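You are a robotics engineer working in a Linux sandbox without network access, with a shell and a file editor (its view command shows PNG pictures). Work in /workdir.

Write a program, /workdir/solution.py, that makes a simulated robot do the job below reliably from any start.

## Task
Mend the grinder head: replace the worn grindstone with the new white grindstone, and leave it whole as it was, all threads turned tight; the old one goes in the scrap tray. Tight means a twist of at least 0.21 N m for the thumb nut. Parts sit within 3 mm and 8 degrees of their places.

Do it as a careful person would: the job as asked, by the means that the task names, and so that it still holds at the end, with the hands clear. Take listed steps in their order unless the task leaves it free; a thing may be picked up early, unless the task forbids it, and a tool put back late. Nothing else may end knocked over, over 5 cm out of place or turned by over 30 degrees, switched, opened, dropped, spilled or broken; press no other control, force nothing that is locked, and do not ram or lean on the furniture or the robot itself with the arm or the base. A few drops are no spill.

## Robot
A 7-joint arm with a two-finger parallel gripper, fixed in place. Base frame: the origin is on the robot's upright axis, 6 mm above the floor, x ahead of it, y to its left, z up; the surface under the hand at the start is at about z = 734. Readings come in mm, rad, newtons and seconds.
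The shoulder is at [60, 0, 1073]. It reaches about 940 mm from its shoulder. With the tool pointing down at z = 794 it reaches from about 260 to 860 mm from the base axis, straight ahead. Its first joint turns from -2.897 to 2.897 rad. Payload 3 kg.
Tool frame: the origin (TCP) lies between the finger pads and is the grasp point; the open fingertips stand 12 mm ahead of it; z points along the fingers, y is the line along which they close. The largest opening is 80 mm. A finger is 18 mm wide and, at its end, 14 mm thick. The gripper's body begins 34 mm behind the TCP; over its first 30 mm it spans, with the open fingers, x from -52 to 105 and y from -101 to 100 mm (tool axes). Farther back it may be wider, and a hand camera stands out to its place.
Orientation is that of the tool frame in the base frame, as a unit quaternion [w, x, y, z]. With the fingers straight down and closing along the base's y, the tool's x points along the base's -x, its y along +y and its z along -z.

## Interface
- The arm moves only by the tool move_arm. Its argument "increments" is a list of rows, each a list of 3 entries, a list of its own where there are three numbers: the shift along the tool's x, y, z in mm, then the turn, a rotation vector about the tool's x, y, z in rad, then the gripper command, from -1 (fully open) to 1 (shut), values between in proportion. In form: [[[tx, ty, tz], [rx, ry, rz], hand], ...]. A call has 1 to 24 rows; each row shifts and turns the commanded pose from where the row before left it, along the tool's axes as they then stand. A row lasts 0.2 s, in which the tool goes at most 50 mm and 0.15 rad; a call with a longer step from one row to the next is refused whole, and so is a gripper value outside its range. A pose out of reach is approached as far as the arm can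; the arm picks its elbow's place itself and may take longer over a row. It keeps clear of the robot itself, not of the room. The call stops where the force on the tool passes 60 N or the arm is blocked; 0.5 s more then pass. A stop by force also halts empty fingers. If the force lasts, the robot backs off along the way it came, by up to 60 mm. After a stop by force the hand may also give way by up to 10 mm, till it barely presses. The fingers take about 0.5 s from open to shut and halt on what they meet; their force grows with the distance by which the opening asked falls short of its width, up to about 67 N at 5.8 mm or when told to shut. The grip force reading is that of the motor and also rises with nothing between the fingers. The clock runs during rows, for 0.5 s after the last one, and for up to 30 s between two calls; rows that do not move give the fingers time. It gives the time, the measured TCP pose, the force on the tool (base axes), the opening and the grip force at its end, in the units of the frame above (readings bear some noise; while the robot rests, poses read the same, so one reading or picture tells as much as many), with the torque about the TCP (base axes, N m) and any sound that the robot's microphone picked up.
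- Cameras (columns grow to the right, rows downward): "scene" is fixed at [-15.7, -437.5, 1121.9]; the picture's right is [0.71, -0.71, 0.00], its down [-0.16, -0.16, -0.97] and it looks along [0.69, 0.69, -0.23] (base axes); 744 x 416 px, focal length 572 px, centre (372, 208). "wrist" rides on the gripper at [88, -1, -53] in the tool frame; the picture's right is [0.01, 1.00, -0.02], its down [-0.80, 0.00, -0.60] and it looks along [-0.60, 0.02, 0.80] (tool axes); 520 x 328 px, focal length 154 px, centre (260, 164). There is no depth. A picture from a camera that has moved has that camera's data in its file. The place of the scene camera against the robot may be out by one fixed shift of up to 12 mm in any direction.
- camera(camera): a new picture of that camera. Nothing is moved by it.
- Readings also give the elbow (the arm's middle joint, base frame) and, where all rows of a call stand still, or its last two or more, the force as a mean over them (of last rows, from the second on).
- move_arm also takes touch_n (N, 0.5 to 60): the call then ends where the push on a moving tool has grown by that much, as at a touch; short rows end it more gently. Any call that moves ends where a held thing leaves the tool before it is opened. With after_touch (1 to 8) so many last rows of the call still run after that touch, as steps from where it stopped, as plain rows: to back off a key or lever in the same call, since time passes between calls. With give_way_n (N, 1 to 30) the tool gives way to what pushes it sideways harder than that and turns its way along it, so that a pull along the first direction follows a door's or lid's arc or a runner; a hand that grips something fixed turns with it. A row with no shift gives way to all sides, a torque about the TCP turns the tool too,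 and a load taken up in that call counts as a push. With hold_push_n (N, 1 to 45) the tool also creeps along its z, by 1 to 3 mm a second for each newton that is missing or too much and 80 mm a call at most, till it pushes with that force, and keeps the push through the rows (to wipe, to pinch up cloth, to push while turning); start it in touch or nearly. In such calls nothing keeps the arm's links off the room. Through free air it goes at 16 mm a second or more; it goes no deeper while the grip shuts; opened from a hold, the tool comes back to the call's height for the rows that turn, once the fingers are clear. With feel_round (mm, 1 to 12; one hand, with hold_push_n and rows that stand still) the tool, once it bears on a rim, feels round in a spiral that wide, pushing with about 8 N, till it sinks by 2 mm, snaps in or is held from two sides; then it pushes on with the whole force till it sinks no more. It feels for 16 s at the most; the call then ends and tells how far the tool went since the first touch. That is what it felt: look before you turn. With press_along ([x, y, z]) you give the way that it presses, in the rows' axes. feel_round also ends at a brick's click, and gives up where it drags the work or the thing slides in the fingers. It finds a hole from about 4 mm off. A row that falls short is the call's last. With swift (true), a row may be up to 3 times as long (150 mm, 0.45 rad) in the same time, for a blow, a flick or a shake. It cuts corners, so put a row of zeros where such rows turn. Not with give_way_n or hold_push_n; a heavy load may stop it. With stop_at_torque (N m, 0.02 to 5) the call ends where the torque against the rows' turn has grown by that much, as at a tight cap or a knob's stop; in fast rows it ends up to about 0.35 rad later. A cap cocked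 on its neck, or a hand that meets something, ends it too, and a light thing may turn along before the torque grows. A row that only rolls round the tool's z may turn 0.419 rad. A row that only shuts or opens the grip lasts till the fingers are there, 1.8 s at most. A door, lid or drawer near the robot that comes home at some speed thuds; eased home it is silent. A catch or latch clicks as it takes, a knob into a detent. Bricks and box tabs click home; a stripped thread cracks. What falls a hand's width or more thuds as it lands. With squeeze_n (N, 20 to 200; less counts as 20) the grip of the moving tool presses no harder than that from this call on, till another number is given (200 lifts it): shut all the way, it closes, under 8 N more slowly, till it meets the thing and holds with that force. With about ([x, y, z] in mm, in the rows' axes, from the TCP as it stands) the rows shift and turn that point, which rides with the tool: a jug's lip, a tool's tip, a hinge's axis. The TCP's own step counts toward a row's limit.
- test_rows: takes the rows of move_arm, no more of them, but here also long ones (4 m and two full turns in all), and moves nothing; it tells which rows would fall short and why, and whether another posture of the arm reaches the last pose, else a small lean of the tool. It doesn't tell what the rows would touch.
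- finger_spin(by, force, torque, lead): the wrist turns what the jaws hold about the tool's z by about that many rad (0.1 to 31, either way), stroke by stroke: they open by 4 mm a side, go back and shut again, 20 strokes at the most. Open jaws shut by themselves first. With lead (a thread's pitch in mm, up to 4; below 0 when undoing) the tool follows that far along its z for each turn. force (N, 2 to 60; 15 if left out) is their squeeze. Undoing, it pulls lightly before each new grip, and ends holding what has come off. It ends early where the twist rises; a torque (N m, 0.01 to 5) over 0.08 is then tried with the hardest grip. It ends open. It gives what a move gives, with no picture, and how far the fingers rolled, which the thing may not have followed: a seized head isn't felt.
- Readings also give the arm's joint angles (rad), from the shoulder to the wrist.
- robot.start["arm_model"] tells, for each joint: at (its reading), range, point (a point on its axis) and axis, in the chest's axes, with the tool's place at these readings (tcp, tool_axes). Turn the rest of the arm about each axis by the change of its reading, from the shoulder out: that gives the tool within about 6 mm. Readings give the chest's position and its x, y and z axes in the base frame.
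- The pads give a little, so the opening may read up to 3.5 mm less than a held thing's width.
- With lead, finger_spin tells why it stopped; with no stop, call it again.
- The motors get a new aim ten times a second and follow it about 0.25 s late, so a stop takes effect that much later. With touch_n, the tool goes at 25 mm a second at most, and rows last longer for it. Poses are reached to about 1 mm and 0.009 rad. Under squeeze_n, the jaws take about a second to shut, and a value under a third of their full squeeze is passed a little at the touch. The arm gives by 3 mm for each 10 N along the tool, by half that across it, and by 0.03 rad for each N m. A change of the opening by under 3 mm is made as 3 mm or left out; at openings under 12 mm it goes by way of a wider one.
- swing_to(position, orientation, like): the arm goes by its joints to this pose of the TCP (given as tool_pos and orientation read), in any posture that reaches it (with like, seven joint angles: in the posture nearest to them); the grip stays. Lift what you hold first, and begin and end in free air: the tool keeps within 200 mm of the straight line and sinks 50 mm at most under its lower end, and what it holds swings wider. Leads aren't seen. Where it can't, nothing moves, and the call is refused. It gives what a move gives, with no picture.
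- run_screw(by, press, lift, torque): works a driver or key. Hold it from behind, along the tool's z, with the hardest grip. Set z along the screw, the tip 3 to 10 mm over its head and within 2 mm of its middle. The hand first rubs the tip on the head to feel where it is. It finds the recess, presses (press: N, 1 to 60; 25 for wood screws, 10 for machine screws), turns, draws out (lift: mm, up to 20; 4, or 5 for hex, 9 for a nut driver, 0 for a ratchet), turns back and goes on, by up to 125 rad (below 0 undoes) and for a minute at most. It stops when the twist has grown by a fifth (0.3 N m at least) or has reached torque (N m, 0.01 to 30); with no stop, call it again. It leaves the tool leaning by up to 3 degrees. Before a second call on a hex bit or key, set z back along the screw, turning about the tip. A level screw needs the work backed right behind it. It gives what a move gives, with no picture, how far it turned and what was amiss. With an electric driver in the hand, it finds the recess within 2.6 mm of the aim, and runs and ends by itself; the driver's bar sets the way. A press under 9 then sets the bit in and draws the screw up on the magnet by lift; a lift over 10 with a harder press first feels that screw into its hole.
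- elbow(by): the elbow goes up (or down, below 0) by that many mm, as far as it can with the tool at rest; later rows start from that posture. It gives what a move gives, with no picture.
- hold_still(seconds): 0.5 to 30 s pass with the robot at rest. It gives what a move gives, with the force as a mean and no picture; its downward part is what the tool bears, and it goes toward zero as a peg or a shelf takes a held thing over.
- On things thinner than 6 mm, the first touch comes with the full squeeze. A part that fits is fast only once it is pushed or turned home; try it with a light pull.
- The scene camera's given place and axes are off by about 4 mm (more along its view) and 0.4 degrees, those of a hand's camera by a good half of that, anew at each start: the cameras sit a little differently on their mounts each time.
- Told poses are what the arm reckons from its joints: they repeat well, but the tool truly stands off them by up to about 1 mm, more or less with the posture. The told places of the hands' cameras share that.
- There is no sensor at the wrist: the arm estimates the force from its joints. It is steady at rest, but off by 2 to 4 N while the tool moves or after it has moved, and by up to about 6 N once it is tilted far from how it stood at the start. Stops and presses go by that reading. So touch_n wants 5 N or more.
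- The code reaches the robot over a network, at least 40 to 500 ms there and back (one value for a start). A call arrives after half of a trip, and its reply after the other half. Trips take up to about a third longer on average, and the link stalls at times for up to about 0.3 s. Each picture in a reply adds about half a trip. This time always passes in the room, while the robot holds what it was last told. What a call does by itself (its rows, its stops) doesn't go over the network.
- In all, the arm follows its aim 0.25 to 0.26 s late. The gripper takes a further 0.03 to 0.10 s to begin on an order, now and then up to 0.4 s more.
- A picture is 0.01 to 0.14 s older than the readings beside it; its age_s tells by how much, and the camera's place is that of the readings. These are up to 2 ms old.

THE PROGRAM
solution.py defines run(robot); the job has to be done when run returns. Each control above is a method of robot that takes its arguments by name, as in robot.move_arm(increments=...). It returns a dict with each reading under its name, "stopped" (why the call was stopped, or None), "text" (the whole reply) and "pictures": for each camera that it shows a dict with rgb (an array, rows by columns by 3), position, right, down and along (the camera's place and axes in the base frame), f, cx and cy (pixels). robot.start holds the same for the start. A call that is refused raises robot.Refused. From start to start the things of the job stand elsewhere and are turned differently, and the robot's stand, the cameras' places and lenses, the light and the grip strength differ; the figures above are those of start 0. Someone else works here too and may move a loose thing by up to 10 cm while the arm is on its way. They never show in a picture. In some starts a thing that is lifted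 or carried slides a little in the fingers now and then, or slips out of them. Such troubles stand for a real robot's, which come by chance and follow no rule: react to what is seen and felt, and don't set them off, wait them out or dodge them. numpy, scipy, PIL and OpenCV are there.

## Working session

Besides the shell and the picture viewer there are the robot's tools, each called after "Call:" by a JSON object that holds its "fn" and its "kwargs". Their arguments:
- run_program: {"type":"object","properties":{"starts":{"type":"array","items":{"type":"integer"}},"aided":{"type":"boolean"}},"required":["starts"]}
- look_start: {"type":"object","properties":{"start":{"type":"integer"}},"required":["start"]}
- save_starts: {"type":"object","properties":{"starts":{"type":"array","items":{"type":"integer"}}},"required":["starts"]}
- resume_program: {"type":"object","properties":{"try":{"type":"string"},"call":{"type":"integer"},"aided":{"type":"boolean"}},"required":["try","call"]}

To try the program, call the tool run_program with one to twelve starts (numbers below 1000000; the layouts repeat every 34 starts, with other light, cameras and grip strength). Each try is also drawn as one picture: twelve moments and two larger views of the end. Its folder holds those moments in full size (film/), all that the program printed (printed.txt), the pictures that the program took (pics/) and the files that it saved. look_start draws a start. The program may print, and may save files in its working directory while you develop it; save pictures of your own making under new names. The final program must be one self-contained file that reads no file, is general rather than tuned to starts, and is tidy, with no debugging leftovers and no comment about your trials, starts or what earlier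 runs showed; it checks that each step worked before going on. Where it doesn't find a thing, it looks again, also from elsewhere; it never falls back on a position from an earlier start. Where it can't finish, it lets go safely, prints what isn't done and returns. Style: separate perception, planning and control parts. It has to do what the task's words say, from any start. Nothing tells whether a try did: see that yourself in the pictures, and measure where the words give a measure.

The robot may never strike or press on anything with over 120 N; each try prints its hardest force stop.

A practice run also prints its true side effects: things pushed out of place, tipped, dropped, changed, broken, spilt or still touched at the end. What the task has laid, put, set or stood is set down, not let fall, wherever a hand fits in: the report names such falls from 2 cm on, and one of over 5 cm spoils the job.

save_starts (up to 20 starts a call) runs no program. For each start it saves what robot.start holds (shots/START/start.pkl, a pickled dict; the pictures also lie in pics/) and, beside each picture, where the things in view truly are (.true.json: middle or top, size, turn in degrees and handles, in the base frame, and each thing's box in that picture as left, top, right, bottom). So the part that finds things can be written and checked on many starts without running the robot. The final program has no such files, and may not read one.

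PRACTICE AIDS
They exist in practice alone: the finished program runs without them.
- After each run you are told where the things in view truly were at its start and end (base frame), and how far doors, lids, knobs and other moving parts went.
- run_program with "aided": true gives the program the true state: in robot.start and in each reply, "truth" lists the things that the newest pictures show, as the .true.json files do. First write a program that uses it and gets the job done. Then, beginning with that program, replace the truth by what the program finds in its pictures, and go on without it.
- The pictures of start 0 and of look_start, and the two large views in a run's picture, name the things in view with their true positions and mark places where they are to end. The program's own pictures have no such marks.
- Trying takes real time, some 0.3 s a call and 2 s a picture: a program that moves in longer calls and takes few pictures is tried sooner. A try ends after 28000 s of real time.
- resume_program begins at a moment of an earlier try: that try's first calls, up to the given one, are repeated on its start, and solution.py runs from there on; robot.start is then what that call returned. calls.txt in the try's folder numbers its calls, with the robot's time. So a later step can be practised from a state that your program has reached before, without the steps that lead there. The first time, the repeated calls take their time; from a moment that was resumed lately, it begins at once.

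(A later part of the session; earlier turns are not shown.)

```bash
cd /workdir && cat src/d_plan.py src/e_control.py
```

```text
# ======================================================================================
# Planning
# ======================================================================================

@dataclass(eq=False)
class Thing:
    name: str
    kind: Kind
    scale: float
    place: np.ndarray            # where it was last seen or left
    seat: np.ndarray = None      # where it belongs on the head
    mounted: bool = False
    held: np.ndarray = None      # its pose in the tool frame while it is gripped
    looks: np.ndarray = None     # the same, as the wrist camera alone made it out

    @property
    def spot(self):
        return self.place[:3, 3]

    @property
    def radius(self):
        return self.kind.radius * self.scale

    @property
    def height(self):
        return self.kind.height * self.scale

    @property
    def width(self):
        return self.kind.width * self.scale

    @property
    def small(self):
        return self.radius < 20

    @property
    def carried(self):
        return self.held is not None and not self.mounted

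    @property
    def hull(self):
        return self.kind.shape.hull * self.scale

    @property
    def open_gap(self):
        beside_throat = self.kind is NUT and self.mounted
        return min(FULL_GAP, self.width + (6.5 if beside_throat else 16))

    @property
    def handles(self):
        across = Handle(spun(pose(self.grip_point(np.eye(4)) / self.scale), 36)[:18], self.kind.width)
        return (across, *self.kind.handles)

    def middle(self, place):
        return transform(place, self.height / 2 * UP)

    def lowest(self, place):
        points = transform(place, self.hull)
        return points[points[:, 2].argmin()]

    def grip_point(self, place, lean=0.0):
        height, offset = self.kind.grip
        return transform(place, (height * self.scale + offset + 4 * abs(lean)) * UP)

    def turned_like(self, place, yaw):
        """Of the poses that look the same as place, the one whose heading is nearest to yaw."""
        turn = yaw - yaw_of(place)
        return place @ upright((0, 0, 0), turn - wrap(turn, 2 * np.pi / self.kind.symmetry))

    def settle_on_seat(self):
        """Counts the part as mounted if it was seen on its seat, or a nut on its stud."""
        rise = self.spot[2] - self.seat[2, 3]
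        self.mounted = (apart(self.spot, self.seat[:3, 3]) < 3 and tilt_of(self.place) < 3 / self.radius
                        and rise < (12 if self.kind is NUT else 3))
        if self.mounted:
            self.place = shifted(self.seat, rise * UP * (self.kind is NUT))
        return self.mounted

    def either_end_up(self, place):
        flipped = place @ pose(self.height * UP, (np.pi, 0, 0))
        return sorted([place, flipped], key=tilt_of) if self.kind.reversible else [place]


class Bench:
    """What is known of the table and of the things on it."""

    def __init__(self, head, overview):
        self.head, self.z = head, head.spot[2]
        self.square_yaw = yaw_of(head.place) + np.pi / 2      # the jaws close along the studs' line
        self.table = TableMap(overview, head.spot - 100 * heading(self.square_yaw))
        self.nuts = [self._part("left thumb nut", NUT, -STUD_OFFSET),
                     self._part("right thumb nut", NUT, STUD_OFFSET)]
        self.stack = [self._part("cover", COVER), self._part("upper plate", PLATE),
                      self._part("auger", AUGER)]
        self.worn = self._part("worn grindstone", WORN_STONE)
        self.white = replace(self._part("white grindstone", WHITE_STONE), mounted=False)
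        self.tray = Thing("scrap tray", TRAY, 1.0, head.place)
        self.things = [*self.nuts, *self.stack, self.worn, self.white, self.tray]

    def _part(self, name, kind, x=0.0):
        seat = self.head.place @ pose(np.array([x, 0, kind.seat]) * self.head.scale)
        return Thing(name, kind, self.head.scale, seat, seat, mounted=True)

    def ahead(self, points):
        """How far points lie in front of the head."""
        return -transform(inverse(self.head.place), points)[..., 1]

    def loose(self, but):
        return [thing for thing in self.things if thing is not but and not thing.mounted]

    def shapes(self, but):
        """Shape, pose and scale of the head's body and of all things but one."""
        return [(BODY, self.head.place, self.head.scale)] + [
            (thing.kind.shape, thing.place, thing.scale) for thing in self.things if thing is not but]

    def pillars(self, but):
        """The room that is taken, with whatever stands behind the head counted as tall."""
        cells = self.table.cells[::6, ::6]
        behind = cells[(self.table.room[::6, ::6] <= 0) & (abs(self.ahead(cells) + 230) < 60)]
        return np.vstack([pillars_of(*one) for one in self.shapes(but)]
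                         + [(x, y, 15, z, z + 200) for x, y, z in behind])

    def deck(self, part):
        """The middle of the head's top as it is while a part is off."""
        return at_height(self.head.spot, (self.stack[1] if part.kind is AUGER else part).seat[2, 3])

    def stands(self, part):
        return tilt_of(part.place) < 3 / part.radius and abs(part.spot[2] - self.z) < 3

    def in_tray(self, part):
        x, y, _ = transform(inverse(self.tray.place), part.middle(part.place))
        return max(abs(x), abs(y)) < 30 and part.lowest(part.place)[2] < self.z + 8


class Reach:
    """What the arm can get to, from its link lengths and the range of its last joint."""

    def __init__(self, start):
        model = start["arm_model"]
        shoulder, elbow, wrist = (np.array(model["point"][k]) for k in (0, 3, 4))
        self.shoulder = start["chest position"] + shoulder @ np.array(start["chest axes"])
        self.length = np.linalg.norm(elbow - shoulder) + np.linalg.norm(wrist - elbow)
        hand, axis = model["tcp"] - wrist, np.array(model["axis"][6])
        self.hand_length, self.hand_offset = abs(hand @ axis), np.linalg.norm(np.cross(hand, axis))
        self.mid_roll = -np.mean(model["range"][6])

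    def bearing(self, point):
        return float(np.arctan2(point[1] - self.shoulder[1], point[0] - self.shoulder[0]))

    def unwound_yaw(self, tool):
        """The hand's heading, counted so that the last joint stays within its range."""
        middle = self.bearing(tool[:3, 3]) + self.mid_roll
        return middle + wrap(yaw_of(tool) - middle)

    def allows(self, tool):
        way = tool[:3, 3] - self.hand_length * tool[:3, 2] - self.shoulder
        across = np.linalg.norm(np.cross(way, tool[:3, 2])) - self.hand_offset
        roll = wrap(yaw_of(tool) - self.bearing(tool[:3, 3]) - self.mid_roll)
        return np.hypot(way @ tool[:3, 2], across) < self.length - 10 and abs(roll) < 2.5

    def drawn_in(self, tool):
        """The pose moved towards the shoulder as far as it takes to reach it."""
        inward = -heading(self.bearing(tool[:3, 3]))
        poses = (shifted(tool, by * inward) for by in range(0, 300, 5))
        return next((candidate for candidate in poses if self.allows(candidate)), tool)


def pillars_of(shape, place, scale):
    """The room that an upright thing takes, as rows of x, y, radius, bottom and top."""
    posts = [(x, y, 2.0, z - 7, z) for x, y, z in shape.points[::4]]
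    rows = np.array(shape.solids + posts) * scale
    feet = transform(place, rows[:, :3] * (1, 1, 0))
    return np.column_stack([feet[:, :2], rows[:, 2], rows[:, 3:] + feet[:, 2:]])


def clearances(points, pillars):
    """For each point, the distance to the nearest pillar."""
    beside = cdist(points[:, :2], pillars[:, :2]) - pillars[:, 2]
    z = points[:, 2:]
    return np.max([beside, z - pillars[:, 4], pillars[:, 3] - z], axis=0).min(1)


def clearance(points, pillars):
    return clearances(points, pillars).min()


def body_points():
    """Points on the gripper's body, its camera and the wrist, in the tool frame."""
    profile = np.array([(-52, -120), (-52, -46), (-25, -34), (30, -34), (100, -54), (112, -80)])
    side = np.vstack([np.linspace(a, b, 7) for a, b in zip(profile, profile[1:])])
    return np.vstack([[(x, y, z) for x, z in side for y in np.linspace(-101, 101, 17)]]
                     + [circle(70, -z, 24) for z in range(120, 281, 20)])


BODY_POINTS = body_points()


def hand_points(tool, gap):
    profile = [(0, FINGERTIP), (7, FINGERTIP), (14, FINGERTIP), (0, 4), (0, -4), (16, -5),
               (0, -12), (25, -20)]
    fingers = [(x, side * (gap / 2 + y), z) for x in (-9, 0, 9) for side in (-1, 1) for y, z in profile]
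    return transform(tool, np.vstack([BODY_POINTS, fingers]))


def hand_bottom(tool, gap):
    return hand_points(tool, gap)[:, 2].min()


def lean_of(tool):
    return np.pi - tilt_of(tool)


def best_hand_pose(candidates, gap, pillars, reach, spot, yaw):
    """A reachable pose clear of the pillars, if possible upright, over spot and heading at yaw."""
    def merit(tool):
        return (min(clearance(hand_points(tool, gap), pillars), 14) - 15 * lean_of(tool)
                - 0.15 * apart(tool[:3, 3], spot) - 2 * abs(wrap(yaw_of(tool) - yaw)))
    reachable = list(filter(reach.allows, candidates))
    if not reachable:
        raise Setback("a place is out of the arm's reach")
    return max(reachable, key=merit)


def plan_grip(part, bench, reach, yaw, leans=(0, 0.2, 0.35)):
    """The hand's pose for gripping a part that stands on the table."""
    candidates = [hand_pose(part.grip_point(part.place, lean), yaw + turn, lean)
                  for turn in np.radians(np.arange(-180, 180, 15)) for lean in leans]
    return best_hand_pose(candidates, part.open_gap, bench.pillars(part), reach, part.spot, yaw)


def plan_release(part, place, ways, bench, reach, yaw):
    """Of so many ways round to bring a held part to a place, the one that suits the hand."""
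    candidates = [turned @ inverse(part.held) for turned in spun(place, ways)]
    return best_hand_pose(candidates, part.open_gap, bench.pillars(part), reach,
                          place[:3, 3], yaw) @ part.held


def plan_parking(part, bench, reach, elbowroom=0.0):
    """Bare table for a part: near the head, in easy reach, with room for the hand round it."""
    table = bench.table
    ahead, out = bench.ahead(table.cells), table.distance(reach.shoulder)
    fit = (table.distance(bench.head.spot) > 205 + elbowroom) & (ahead > 40 + 2 * elbowroom)
    fit &= (table.room > part.radius + 10) & (out > 330) & (out < reach.length - 3 * elbowroom)
    if not fit.any():
        raise Setback(f"there is no room for the {part.name}")
    spare = np.min([table.room] + [table.distance(other.spot) - other.radius
                                   for other in bench.loose(part)], axis=0)
    crowding = np.maximum(0, max(part.radius + 20, 60) + elbowroom - spare)
    cost = table.distance(part.seat[:3, 3]) - 0.2 * ahead + 8 * crowding
    return table.cells[fit][cost[fit].argmin()]


def plan_scrapping(stone, bench, reach):
    """The hand's pose for standing a stone level in the tray, leaning where that is far off."""
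    tray = bench.tray
    play = max(0.0, 55 * tray.scale - stone.radius - 3)
    floor = shifted(tray.place, TRAY_FLOOR * UP)
    offsets = [(x, y, 0) for x in (0, -play, play) for y in (0, -play, play)]
    yaw = reach.bearing(tray.spot)
    if stone.held is None:
        floor = shifted(floor, 15 * heading(yaw))             # keeps some reach in hand
        candidates = [hand_pose(stone.grip_point(floor @ pose(offset), lean), yaw + turn, lean)
                      for offset in offsets for turn in np.radians(np.arange(-90, 91, 15))
                      for lean in (0, 0.15, 0.25, 0.35, 0.45, 0.52)]
    else:
        candidates = [place @ inverse(stone.held)
                      for offset in offsets for place in spun(floor @ pose(offset), 36)]
    return best_hand_pose(candidates, stone.open_gap, bench.pillars(stone), reach, tray.spot, yaw)


def search_pattern(step, rings):
    """Level offsets from the middle outward."""
    return np.vstack([circle(ring * step, 0, max(1, 6 * ring)) for ring in range(rings + 1)])


def plan_close_look(part, spot, yaw, bench, reach):
    """The lowest safe pose of the hand from which its camera sees all of a part near a spot."""
    tool = hand_pose(spot + max(0, 60 - part.radius) * heading(yaw), yaw)
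    lowest = spot[2] + 2 * part.radius + 20 + 20 * (spot[2] > bench.z)
    pillars = bench.pillars(part)
    for z in np.arange(lowest, bench.z + 160, 10):
        if reach.allows(lifted_to(tool, z)) and clearance(hand_points(lifted_to(tool, z), FULL_GAP), pillars) > 12:
            return lifted_to(tool, z)
    return reach.drawn_in(lifted_to(tool, bench.z + 160))


def resting_spots(part, spot, bench):
    """The spots round one on the table or on the head on which a part may have come to rest."""
    step, on_head = search_step(part.kind), spot[2] > bench.z

    def layers(middle, radius, rises):
        return np.vstack([middle + level_grid(radius, step) + rise * UP for rise in rises])

    if not part.small:
        return layers(spot, 40, range(0, 40, 7)) if on_head else layers(spot, 55, (1, 6))
    spots = layers(spot, 50 if on_head else 30, (1, 5))
    spots = spots[clearances(spots + 14 * UP, bench.pillars(part)) > 7]
    return np.vstack([spots, layers(part.seat[:3, 3], 3, range(0, 33, 3))]) if on_head else spots


@dataclass
class Regrip:
    """A grip of a fallen part, and how far it lets the part be tipped towards upright."""
    tool: np.ndarray
    held: np.ndarray
    width: float
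    hinges: bool
    landing: np.ndarray          # the part's pose when it is put down again, at the origin

    @property
    def open_gap(self):
        return min(FULL_GAP, self.width + 14)


def least_tilt(part, held, gap, most_lean):
    """The most upright pose in which a hand that holds a part so can rest it on a table."""
    fingers = inverse(held)
    axis = np.cross(UP, fingers[:3, 2]) + 1e-9
    for tilt in np.arange(max(0, lean_of(fingers) - most_lean), lean_of(fingers) + 0.04, 0.04):
        place = rested(part.hull, pose(turn=tilt * axis / np.linalg.norm(axis)), 0)
        if hand_bottom(place @ fingers, gap) > -1:
            break
    return place


def regrips(part, floor):
    """All grips of a part as it lies that keep the hand off the floor."""
    levelled = part.place @ upright((0, 0, 0), np.arctan2(part.place[2, 1], part.place[2, 0]))
    for handle in part.handles:
        width, frame = handle.width * part.scale, part.place if handle.hinges else levelled
        for grip in handle.poses:
            grip = frame @ pose(grip[:3, 3] * part.scale, grip[:3, :3])
            for swing in np.radians(np.arange(0, 360, 4)):
                for tool in spun(grip @ pose(turn=(0, swing, 0)), 2):
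                    lift = 99 if lean_of(tool) > 1.05 else floor + 1.5 - hand_bottom(tool, width + 14)
                    if lift < (2 if handle.hinges else 11):
                        tool = shifted(tool, max(0, lift) * UP)
                        for place in part.either_end_up(part.place):
                            yield Regrip(tool, inverse(tool) @ place, width, handle.hinges, place)


def plan_regrips(part, bench, reach):
    """Grips by which a fallen part can be taken up and set more upright, the best first."""
    others, itself = bench.pillars(part), np.array(part.kind.shape.solids) * part.scale
    rise = part.lowest(part.place)[2] - bench.z - 1
    floor = bench.z + (rise + 7 if part.small and rise > 40 else np.clip(rise, 0, 7))
    ranking = []
    for grip in regrips(part, floor):
        points = hand_points(grip.tool, grip.open_gap)
        points = np.vstack([points, points - 30 * grip.tool[:3, 2]])
        room = clearance(transform(inverse(part.place), points), itself) + 1
        if room < 2 or not reach.allows(grip.tool):
            continue
        room = min(room, clearance(points, others))
        if room < -4:
            continue
        landing = least_tilt(part, grip.held, grip.open_gap, 1.15)
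        if tilt_of(landing) < (max(0.3, tilt_of(grip.landing) - 0.9) if part.small else 1.35):
            grip.landing = landing
        skew = abs(grip.tool[2, 1]) * (15 if grip.hinges else 4)
        ranking.append((4 * min(room, 1) + min(room, 5) - 9 * tilt_of(grip.landing)
                        - lean_of(grip.tool) - skew, grip))
    return [grip for _, grip in sorted(ranking, key=lambda entry: -entry[0])]


def tipping_way(part, grip, landing, floor):
    """Hand poses that tip a held part, just over the table, from as it lay to its landing."""
    lying = grip.tool @ grip.held
    turn = landing[:3, :3] @ turn_onto(lying[2, :3], landing[2, :3])
    way = []
    for share in np.linspace(1, 0, 6):
        place = turned_about(landing, part.middle(landing), share * turn)
        tool = rested(part.hull, place, floor + 12) @ inverse(grip.held)
        way.append(shifted(tool, max(0, floor + 12 - hand_bottom(tool, grip.width)) * UP))
    return way


def laid_flat(part, place, share=1.0):
    """A tilted part's pose after it has swung down, or part of the way, about its lowest point."""
    return turned_about(place, part.lowest(place), share * turn_onto(place[:3, 2], UP))


def laying_way(part, grip, landing, floor):
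    """Hand poses that lay a part flat about the end on which it stands, swivelling in the jaws."""
    tool, way = landing @ inverse(grip.held), []
    for share in np.linspace(0, 1, 7)[1:] if grip.hinges else ():
        hand = turned_about(tool, tool[:3, 3], min(1, 1.3 * share) * turn_onto(tool[:3, 2], -UP))
        hand[:3, 3] = (laid_flat(part, landing, share) @ inverse(grip.held))[:3, 3]
        way.append(shifted(hand, max(0, floor + 2 - hand_bottom(hand, grip.width)) * UP))
    return way


def plan_tippings(part, grip, bench, reach):
    """Ways to tip a part over bare table and to lay it down, the best first."""
    spot, pillars, ranking = plan_parking(part, bench, reach, 50), bench.pillars(part), []
    outward = heading(reach.bearing(spot))
    for turn in spun(pose(spot), 24):
        landing = rested(part.hull, turn @ pose(turn=grip.landing[:3, :3]), bench.z)
        tipping = tipping_way(part, grip, landing, bench.z)
        laying = laying_way(part, grip, landing, bench.z)
        if all(map(reach.allows, tipping + laying)):
            room = min(clearance(hand_points(tool, grip.open_gap), pillars) for tool in tipping + laying)
            inward = max(-tool[:3, 2] @ outward for tool in tipping) + landing[:3, 2] @ outward
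            swing = abs(reach.unwound_yaw(tipping[0]) - reach.unwound_yaw(grip.tool))
            ranking.append((min(room, 25) - 10 * inward - swing, tipping, laying))
    return [entry[1:] for entry in sorted(ranking, key=lambda entry: -entry[0])]


def way_out(part, bench):
    """The shortest level shift that brings a part out from under the head."""
    points = transform(part.place, part.hull)
    roofs = np.vstack([pillars_of(*one) for one in bench.shapes(part)])
    roofs = roofs[roofs[:, 3] > points[:, 2].min() + 15]
    outward = at_height(part.middle(part.place) - bench.head.spot, 0)
    for by in range(0, 60, 4):
        shift = by * outward / (np.linalg.norm(outward) + 1e-9)
        beside = cdist((points + shift)[:, :2], roofs[:, :2]) - roofs[:, 2]
        if not np.any((beside < 2) & (points[:, 2:] < roofs[:, 3] + 2)):
            return shift
    return np.zeros(3)


# ======================================================================================
# Control
# ======================================================================================

ROWS_PER_CALL = 24
TURN_PER_ROW = 0.14
ROLL_PER_ROW = 0.41
SHUT = 0.0
ROUGH_TABLE_Z = 734.0
CRUISE = 175.0                   # over the table, clear of the head


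class Arm:
    """Moves the tool, and keeps track of the pose that the robot was last told."""

    def __init__(self, robot):
        self.robot = robot
        self.reading = robot.start
        self.reach = Reach(robot.start)
        self.aim = self.pose
        self.opening = self.gap
        self.mount = np.eye(4)
        self.table_z = ROUGH_TABLE_Z

    @property
    def pose(self):
        w, x, y, z = self.reading["orientation"]
        return pose(self.reading["tool_pos"], Rotation.from_quat([x, y, z, w]).as_matrix())

    @property
    def height(self):
        return self.reading["tool_pos"][2]

    @property
    def gap(self):
        return self.reading["finger_gap"]

    @property
    def twist(self):
        """The torque against tightening."""
        return self.reading["moment"][2]

    def look(self, camera="wrist"):
        picture = self.robot.camera(camera=camera)["pictures"][camera]
        view = View(picture, self.pose, self.gap)
        return view.on(self.mount) if camera == "wrist" else view

    def run(self, steps, **options):
        """Runs steps of (shift, turn, opening) in the tool's axes; tells whether all of them ran."""
        for first in range(0, len(steps), ROWS_PER_CALL):
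            batch = steps[first:first + ROWS_PER_CALL]
            try:
                self.reading = self.robot.move_arm(increments=rows_of(batch), **options)
            except self.robot.Refused as refusal:
                raise Setback("a move was refused") from refusal
            for shift, turn, self.opening in batch:
                self.aim = self.aim @ pose(shift, turn)
            if self.reading["stopped"] or np.linalg.norm((self.pose - self.aim)[:3, 3]) > 15:
                self.aim = self.pose
                return False
        return True

    def steps_between(self, start, end, step, gap, turn=TURN_PER_ROW):
        """A straight way in even steps, turning the way round that the last joint allows."""
        yaws = [self.reach.unwound_yaw(tool) for tool in (start, end)]
        first, last = (upright((0, 0, 0), -yaw) @ pose(turn=tool[:3, :3])
                       for yaw, tool in zip(yaws, (start, end)))
        way, swing, tip = end[:3, 3] - start[:3, 3], yaws[1] - yaws[0], turn_between(first, last)
        count = int(max(np.linalg.norm(way) / step,
                        (abs(swing) + np.linalg.norm(tip)) / turn)) + 1
        poses = [upright(start[:3, 3] + share * way, yaws[0] + share * swing)
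                 @ first @ pose(turn=share * tip) for share in np.linspace(0, 1, count + 1)]
        return [((inverse(a) @ b)[:3, 3], turn_between(a, b), gap)
                for a, b in zip(poses, poses[1:])]

    def move(self, *targets, step=45.0, gap=None):
        """Goes through free air by way of these poses."""
        gap = self.opening if gap is None else gap
        steps = [one for start, end in zip((self.aim, *targets), targets)
                 for one in self.steps_between(start, end, step, gap)]
        if not self.run(steps):
            raise Setback("the arm was stopped on its way")
        error = (inverse(self.aim) @ self.pose)[:3, 3]
        self.aim = self.aim @ pose(0.4 * error, 0.4 * turn_between(self.aim, self.pose))

    def way_to(self, target, cruise=CRUISE, start=None):
        """Poses that lead up to a height over the table, across, and down to a target."""
        ends, level = (self.aim if start is None else start, target), self.table_z + cruise
        return [lifted_to(end, level) for end in ends if end[2, 3] < level] + [target]

    def travel(self, target, gap=None, cruise=CRUISE, step=45.0):
        self.move(*self.way_to(target, cruise), gap=gap, step=step)

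    def can_follow(self, targets):
        """Asks the robot, without moving it, whether it could go by way of these poses."""
        steps = [one for start, end in zip((self.aim, *targets), targets)
                 for one in self.steps_between(start, end, 500, self.opening, turn=1.5)]
        try:
            reply = self.robot.test_rows(increments=rows_of(steps[:ROWS_PER_CALL]))
        except self.robot.Refused:
            return False
        return "every row is in reach" in reply["text"]

    def feel(self, target, force, step=2.0):
        """Goes slowly towards a pose; tells whether it touched something on the way."""
        return not self.run(self.steps_between(self.aim, target, step, self.opening), touch_n=force)

    def grip(self, gap):
        self.run(jaws(gap))


def rows_of(steps):
    return [[[float(v) for v in shift], [float(v) for v in turn],
             float(np.clip(1 - 2 * gap / FULL_GAP, -1, 1))] for shift, turn, gap in steps]


def jaws(gap):
    return [((0, 0, 0), (0, 0, 0), gap)]


def clasp(width):
    """Closes gently on a thing first, and only then with the whole force."""
    return jaws(width - 2) + jaws(SHUT)


def plunge(depth, gap=SHUT):
    return [((0, 0, depth), (0, 0, 0), gap)]


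def roll(angle, gap=SHUT, per_row=ROLL_PER_ROW):
    count = int(np.ceil(abs(angle) / per_row))
    return [((0, 0, 0), (0, 0, angle / count), gap)] * count


def orbit(held, angle):
    """Turns a held part clockwise about its own axis, however it sits in the jaws."""
    count = int(np.ceil(abs(angle) / TURN_PER_ROW))
    step = held @ upright((0, 0, 0), -angle / count) @ inverse(held)
    return [(step[:3, 3], turn_between(np.eye(4), step), SHUT)] * count
```

```bash
cd /workdir && sed -n 1,300p src/f_job.py
```

```text
# ======================================================================================
# The job
# ======================================================================================

SEEN = 0.42                      # the least quality of a fit that counts as a sighting
PITCH = 1.25
STROKE = np.pi
FIRST_THREAD = STUD_TOP - 7      # height of the foot of a nut that is about to take the thread
TIGHT_TWIST = 0.55
ATTEMPTS = 6


class Scout:
    """Moves the wrist camera about to find out where things are."""

    def __init__(self, arm):
        self.arm, self.reach = arm, arm.reach
        self.bench = None
        self.first_views = []

    def look_at(self, spot, height, back=0.0, turn=0.0, gap=None):
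        """A wrist picture from over a spot on the table, or from further back."""
        arm, yaw = self.arm, self.reach.bearing(spot) + turn
        position = at_height(spot - back * heading(yaw), arm.table_z + height)
        arm.travel(self.reach.drawn_in(hand_pose(position, yaw)), gap)
        return arm.look()

    def feel_height(self, point, gap):
        """Touches a surface near a point with the fingertips; gives its height and a picture."""
        arm = self.arm
        tool = hand_pose(point + FINGERTIP * UP, self.reach.bearing(point))
        arm.travel(shifted(tool, 14 * UP), gap)
        if not arm.feel(shifted(tool, -12 * UP), 6):
            raise Setback("a surface was not felt where it was seen")
        height, view = arm.height - FINGERTIP - 0.2, arm.look()
        arm.move(shifted(arm.aim, 15 * UP))
        return height, view

    def head_candidates(self):
        arm, shoulder = self.arm, self.reach.shoulder
        scene = arm.look("scene")
        yield from head_spots([arm.look(), scene], shoulder, arm.table_z)
        ahead = self.reach.bearing(transform(scene.camera, (0, 0, 800)))
        for turn in (0.0, 0.6, -0.6):
            view = self.look_at(shoulder + 450 * heading(ahead + turn), 380)
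            yield from head_spots([view, arm.look("scene")], shoulder, arm.table_z)

    def find_head(self):
        """A first fit of the head, from two pictures."""
        for spot in self.head_candidates():
            yaw = self.reach.bearing(spot)
            views = self.first_views = [self.look_at(spot, 325, back=200)]
            rough = head_near(views[0], spot, 100, np.arange(yaw - np.pi, yaw, 0.06))
            if rough.quality > SEEN - 0.1:
                views.append(self.look_at(rough.place[:3, 3], 240, back=30))
                fit = head_in_depth(views, rough)
                if fit.quality > SEEN:
                    return fit
        raise Setback("the grinder head was not found")

    def adopt(self, fit):
        """Takes a fit of the head as the measure of the bench and of the camera's mount."""
        if fit.quality < SEEN:
            raise Setback("the grinder head was not seen well enough")
        self.arm.mount, self.arm.table_z = fit.mount, fit.place[2, 3]
        self.bench = Bench(Thing("grinder head", HEAD, fit.scale, fit.place),
                           self.first_views[0].on(fit.mount))

    def measure_head(self, fit):
        """Fixes the head's pose from several sides, and its height and the table's by touch."""
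        views = self.first_views
        self.adopt(fit)
        for turn in (1.7, -1.3, 0.0):
            views.append(self.look_at(fit.place[:3, 3], 185 if turn else 165, turn=turn))
        fit = refit_head(views, fit.place, fit.scale, 8, 0.04)
        self.adopt(fit)
        head = self.bench.head
        top, view = self.feel_height(head.spot + head.height * UP, 44 * head.scale)
        foot, _ = self.feel_height(plan_parking(self.bench.stack[0], self.bench, self.reach), 44)
        if abs(top - foot - head.height) > 5:
            raise Setback("the grinder head does not feel as tall as it looks")
        self.adopt(refit_head([*views, view], lifted_to(fit.place, foot), (top - foot) / HEAD.height))

    def survey(self):
        self.measure_head(self.find_head())
        for thing in (self.bench.white, self.bench.tray):
            if not self.spot_in(self.first_views[0].on(self.arm.mount), thing, 450):
                self.search(thing)
        return self.bench

    def spot_in(self, view, thing, radius):
        """Looks in a picture for a thing that stands round where it was; tells if it is there."""
        bench, kind, near = self.bench, thing.kind, at_height(thing.spot, self.bench.z)
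        if kind is WHITE_STONE and view.eye[2] - bench.z > 230:
            kind = DISTANT_STONE
        scale, sizes = (1.0, (0.93, 1.0, 1.07)) if kind is TRAY else (thing.scale, (1.0,))
        taken = [] if kind is TRAY else [other.spot for other in bench.loose(thing)]

        def credible(seen):
            spot = seen.place[:3, 3]
            return (seen.quality > SEEN and view.pixel_size(spot) < kind.radius / 7
                    and apart(spot, bench.head.spot) > 70 and bench.ahead(spot) > -190
                    and all(apart(spot, other) > 22 for other in taken))

        found = list(filter(credible, sightings(view, kind, scale, near, radius, sizes=sizes)))
        if found:
            seen = max(found, key=lambda one: one.quality - apart(one.place[:3, 3], near) / 500)
            thing.place = thing.turned_like(seen.place, yaw_of(thing.place))
            thing.scale = seen.scale
        return bool(found)

    def search(self, thing):
        """Looks for a standing thing from several places."""
        front = self.bench.head.spot - 180 * heading(self.bench.square_yaw)
        side = 220 * heading(self.bench.square_yaw + np.pi / 2)
        for spot, height in ((thing.spot, 200), (front, 300), (front + side, 240),
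                             (front - side, 240), (front, 200)):
            if self.spot_in(self.look_at(spot, height, back=30), thing, 400):
                return
        raise Setback(f"the {thing.name} was not found")

    def home_in(self, part):
        """Follows a standing part till the camera is right over it; gives that picture."""
        for _ in range(2 * ATTEMPTS):
            before = part.spot
            view = self.look_at(before, 135, back=-45, gap=part.open_gap)
            if not self.spot_in(view, part, 130):
                break
            if apart(before, part.spot) < 5:
                part.place = refit([view], part.kind, part.scale, part.place, ON_TABLE).place
                return view
        raise Setback(f"the {part.name} does not stand where it was left")

    def examine(self, part, spot):
        """Fits a part in any pose to pictures of a spot from all sides."""
        arm, bench, views = self.arm, self.bench, []
        for yaw in self.reach.bearing(spot) + np.array([-1.5, 0, 1.5, 3]):
            arm.travel(plan_close_look(part, spot, yaw, bench, self.reach), FULL_GAP)
            views.append(arm.look())
            views[-1].screens = bench.shapes(part) if spot[2] <= bench.z else []
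        return fallen_place(views, part.kind, part.scale, bench.table.tint_of(part.kind),
                            resting_spots(part, spot, bench))

    def suspect_spots(self, part, last):
        """Where a part may be: where it was, where the table has changed, or on the head."""
        arm, bench = self.arm, self.bench
        if apart(last, bench.head.spot) > 120:
            yield last
        for first in self.first_views:
            arm.travel(first.tool, first.gap)
            now = arm.look()
            now.screens = bench.shapes(part) + [(HEAD.shape, bench.head.place, bench.head.scale)]
            spots = bench.table.changed_spots(first.on(arm.mount), now, part.kind)
            spots = [spot for spot in spots if bench.ahead(spot) > -190]
            yield from sorted(spots, key=lambda spot: apart(spot, last))[:3]
            yield bench.deck(part)

    def track_down(self, part):
        """Finds a part that may have fallen, and how it lies."""
        tried, fits = [], []
        for spot in self.suspect_spots(part, at_height(part.middle(part.place), self.bench.z)):
            if all(np.linalg.norm(spot - other) > 15 for other in tried):
                tried.append(spot)
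                fits.append(self.examine(part, spot))
                if fits[-1].quality > SEEN:
                    break
        best = best_of(fits)
        if best.quality < SEEN - 0.12:
            raise Setback(f"the {part.name} was not found")
        part.place = part.either_end_up(best.place)[0]


class Handler:
    """Takes parts up, carries them and leaves them again."""

    def __init__(self, scout):
        self.scout, self.bench = scout, scout.bench
        self.arm, self.reach = scout.arm, scout.reach

    def holds(self, part):
        return part.held is not None and abs(self.arm.gap - part.width) < 4

    def check_hold(self, part):
        if not self.holds(part):
            part.mounted = False
            raise Setback(f"the {part.name} is not between the jaws")

    def update_hold(self, part):
        """Checks that a part is still in the hand and notes how it hangs; tells if it has slid."""
        arm = self.arm
        self.check_hold(part)
        seen = carried_place(arm.look(), part.kind, part.scale, arm.pose @ part.looks)
        slide = inverse(arm.pose) @ seen.place @ inverse(part.looks)
        edge = transform(part.looks, circle(part.radius, part.height / 2, 8))
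        if seen.quality < SEEN or np.linalg.norm(transform(slide, edge) - edge, axis=1).max() < 1.3:
            return False
        part.held, part.looks = slide @ part.held, slide @ part.looks
        return True

    def above(self, part, tool):
        """The pose over a grip from which the fingertips have yet to come down round the part."""
        return lifted_to(tool, part.spot[2] + part.height + FINGERTIP + 12)

    def reach_round(self, part, tool):
        """Brings the open jaws down round a part."""
        arm = self.arm
        arm.travel(self.above(part, tool), part.open_gap)
        if arm.feel(tool, 10, step=5) and arm.height > tool[2, 3] + 3:
            raise Setback(f"the fingers met something at the {part.name}")

    def shut_on(self, part):
        self.arm.run(clasp(part.width))
        part.held = part.looks = inverse(self.arm.pose) @ part.place
        part.held[1, 3] = 0.0
        self.check_hold(part)

    def pick_from_table(self, part, plan):
        """Takes a part up with the hand's pose that plan() gives, and measures how it is held."""
        arm, kind, scale = self.arm, part.kind, part.scale
        top_view = self.scout.home_in(part)
        self.reach_round(part, plan())
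        free = standing_place([top_view, arm.look()], kind, scale, part.place)
        if free.quality < SEEN - 0.1:
            raise Setback(f"the {part.name} is no longer where it was")
        part.place = free.place
        self.shut_on(part)
        view = arm.look()
        gripped = refit([view], kind, scale, arm.pose @ part.held, ON_TABLE)
        part.held = inverse(arm.pose) @ lifted_to(gripped.place, self.bench.z)
        part.looks = inverse(arm.pose) @ carried_place(view, kind, scale, gripped.place).place
        arm.move(shifted(arm.aim, 12 * UP), step=8)

    def pick_from_head(self, part, lean=0.0):
        tool = hand_pose(part.grip_point(part.place, lean), self.bench.square_yaw, lean)
        self.reach_round(part, tool)
        self.shut_on(part)
        self.draw_off(part)

    def draw_off(self, part):
        arm = self.arm
        rise = self.bench.z + part.kind.entry * part.scale + 6 - (arm.aim @ part.held)[2, 3]
        stuck = arm.feel(shifted(arm.aim, rise * UP), 50, step=5)
        part.mounted = stuck and self.holds(part)
        if stuck:
            raise Setback(f"the {part.name} did not come off")

    def carry(self, part, place):
        """Brings a held part to a pose in free air, no higher than it has to go."""
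        arm, cover = self.arm, self.bench.stack[0]
        hurdle = part.kind.entry
        if cover.mounted and passes_at(arm.aim[:3, 3], place[:3, 3], cover.spot) < 65 * cover.scale:
            hurdle = HEAD.height
        target = place @ inverse(part.held)
        arm.travel(target, cruise=hurdle * part.scale + 14 + target[2, 3] - place[2, 3], step=30)

    def let_go(self, part):
        arm = self.arm
        self.check_hold(part)
        held = arm.pose @ part.held
        part.place, part.held = upright(held[:3, 3], yaw_of(held)), None
        arm.grip(part.open_gap)
        arm.move(self.above(part, arm.aim), step=20)

    def set_down(self, part, place):
        arm = self.arm

        def hovers():
            return part.lowest(arm.pose @ part.held)[2] > place[2, 3] + 5.5

        self.carry(part, shifted(place, 40 * UP))
        self.update_hold(part)
        tool = place @ inverse(part.held)
        if not (arm.feel(shifted(tool, 8 * UP), 10, step=5) or arm.feel(shifted(tool, -8 * UP), 6)):
            raise Setback(f"nothing bears the {part.name}")
        if hovers() and (not self.update_hold(part) or hovers()):
            self.bench.table.block(place[:3, 3])
            raise Setback(f"something is in the way of the {part.name}")
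        self.let_go(part)

    def park(self, part):
        aim = self.arm.aim
        place = upright(plan_parking(part, self.bench, self.reach), yaw_of(aim @ part.held))
        self.set_down(part, plan_release(part, place, 24, self.bench, self.reach, yaw_of(aim)))

    def slide_on(self, part, seat, slack):
        """Lowers a held part over its shaft or studs till it is within slack of a pose."""
        arm = self.arm
        entry = self.bench.z + part.kind.entry * part.scale
        self.carry(part, lifted_to(seat, entry + 12))
        pattern = search_pattern(1.1, 2) if part.kind is NUT else search_pattern(1.8, 1)
        offsets = iter(pattern)
        for _ in pattern:
            if self.update_hold(part):
                offsets = iter(pattern)
            goal = shifted(seat, next(offsets))
            arm.move(lifted_to(goal, entry + 5) @ inverse(part.held), step=5)
            arm.feel(shifted(goal, -5 * UP) @ inverse(part.held), 10, step=3)
            self.check_hold(part)
            if (arm.pose @ part.held)[2, 3] < seat[2, 3] + slack:
                return
```

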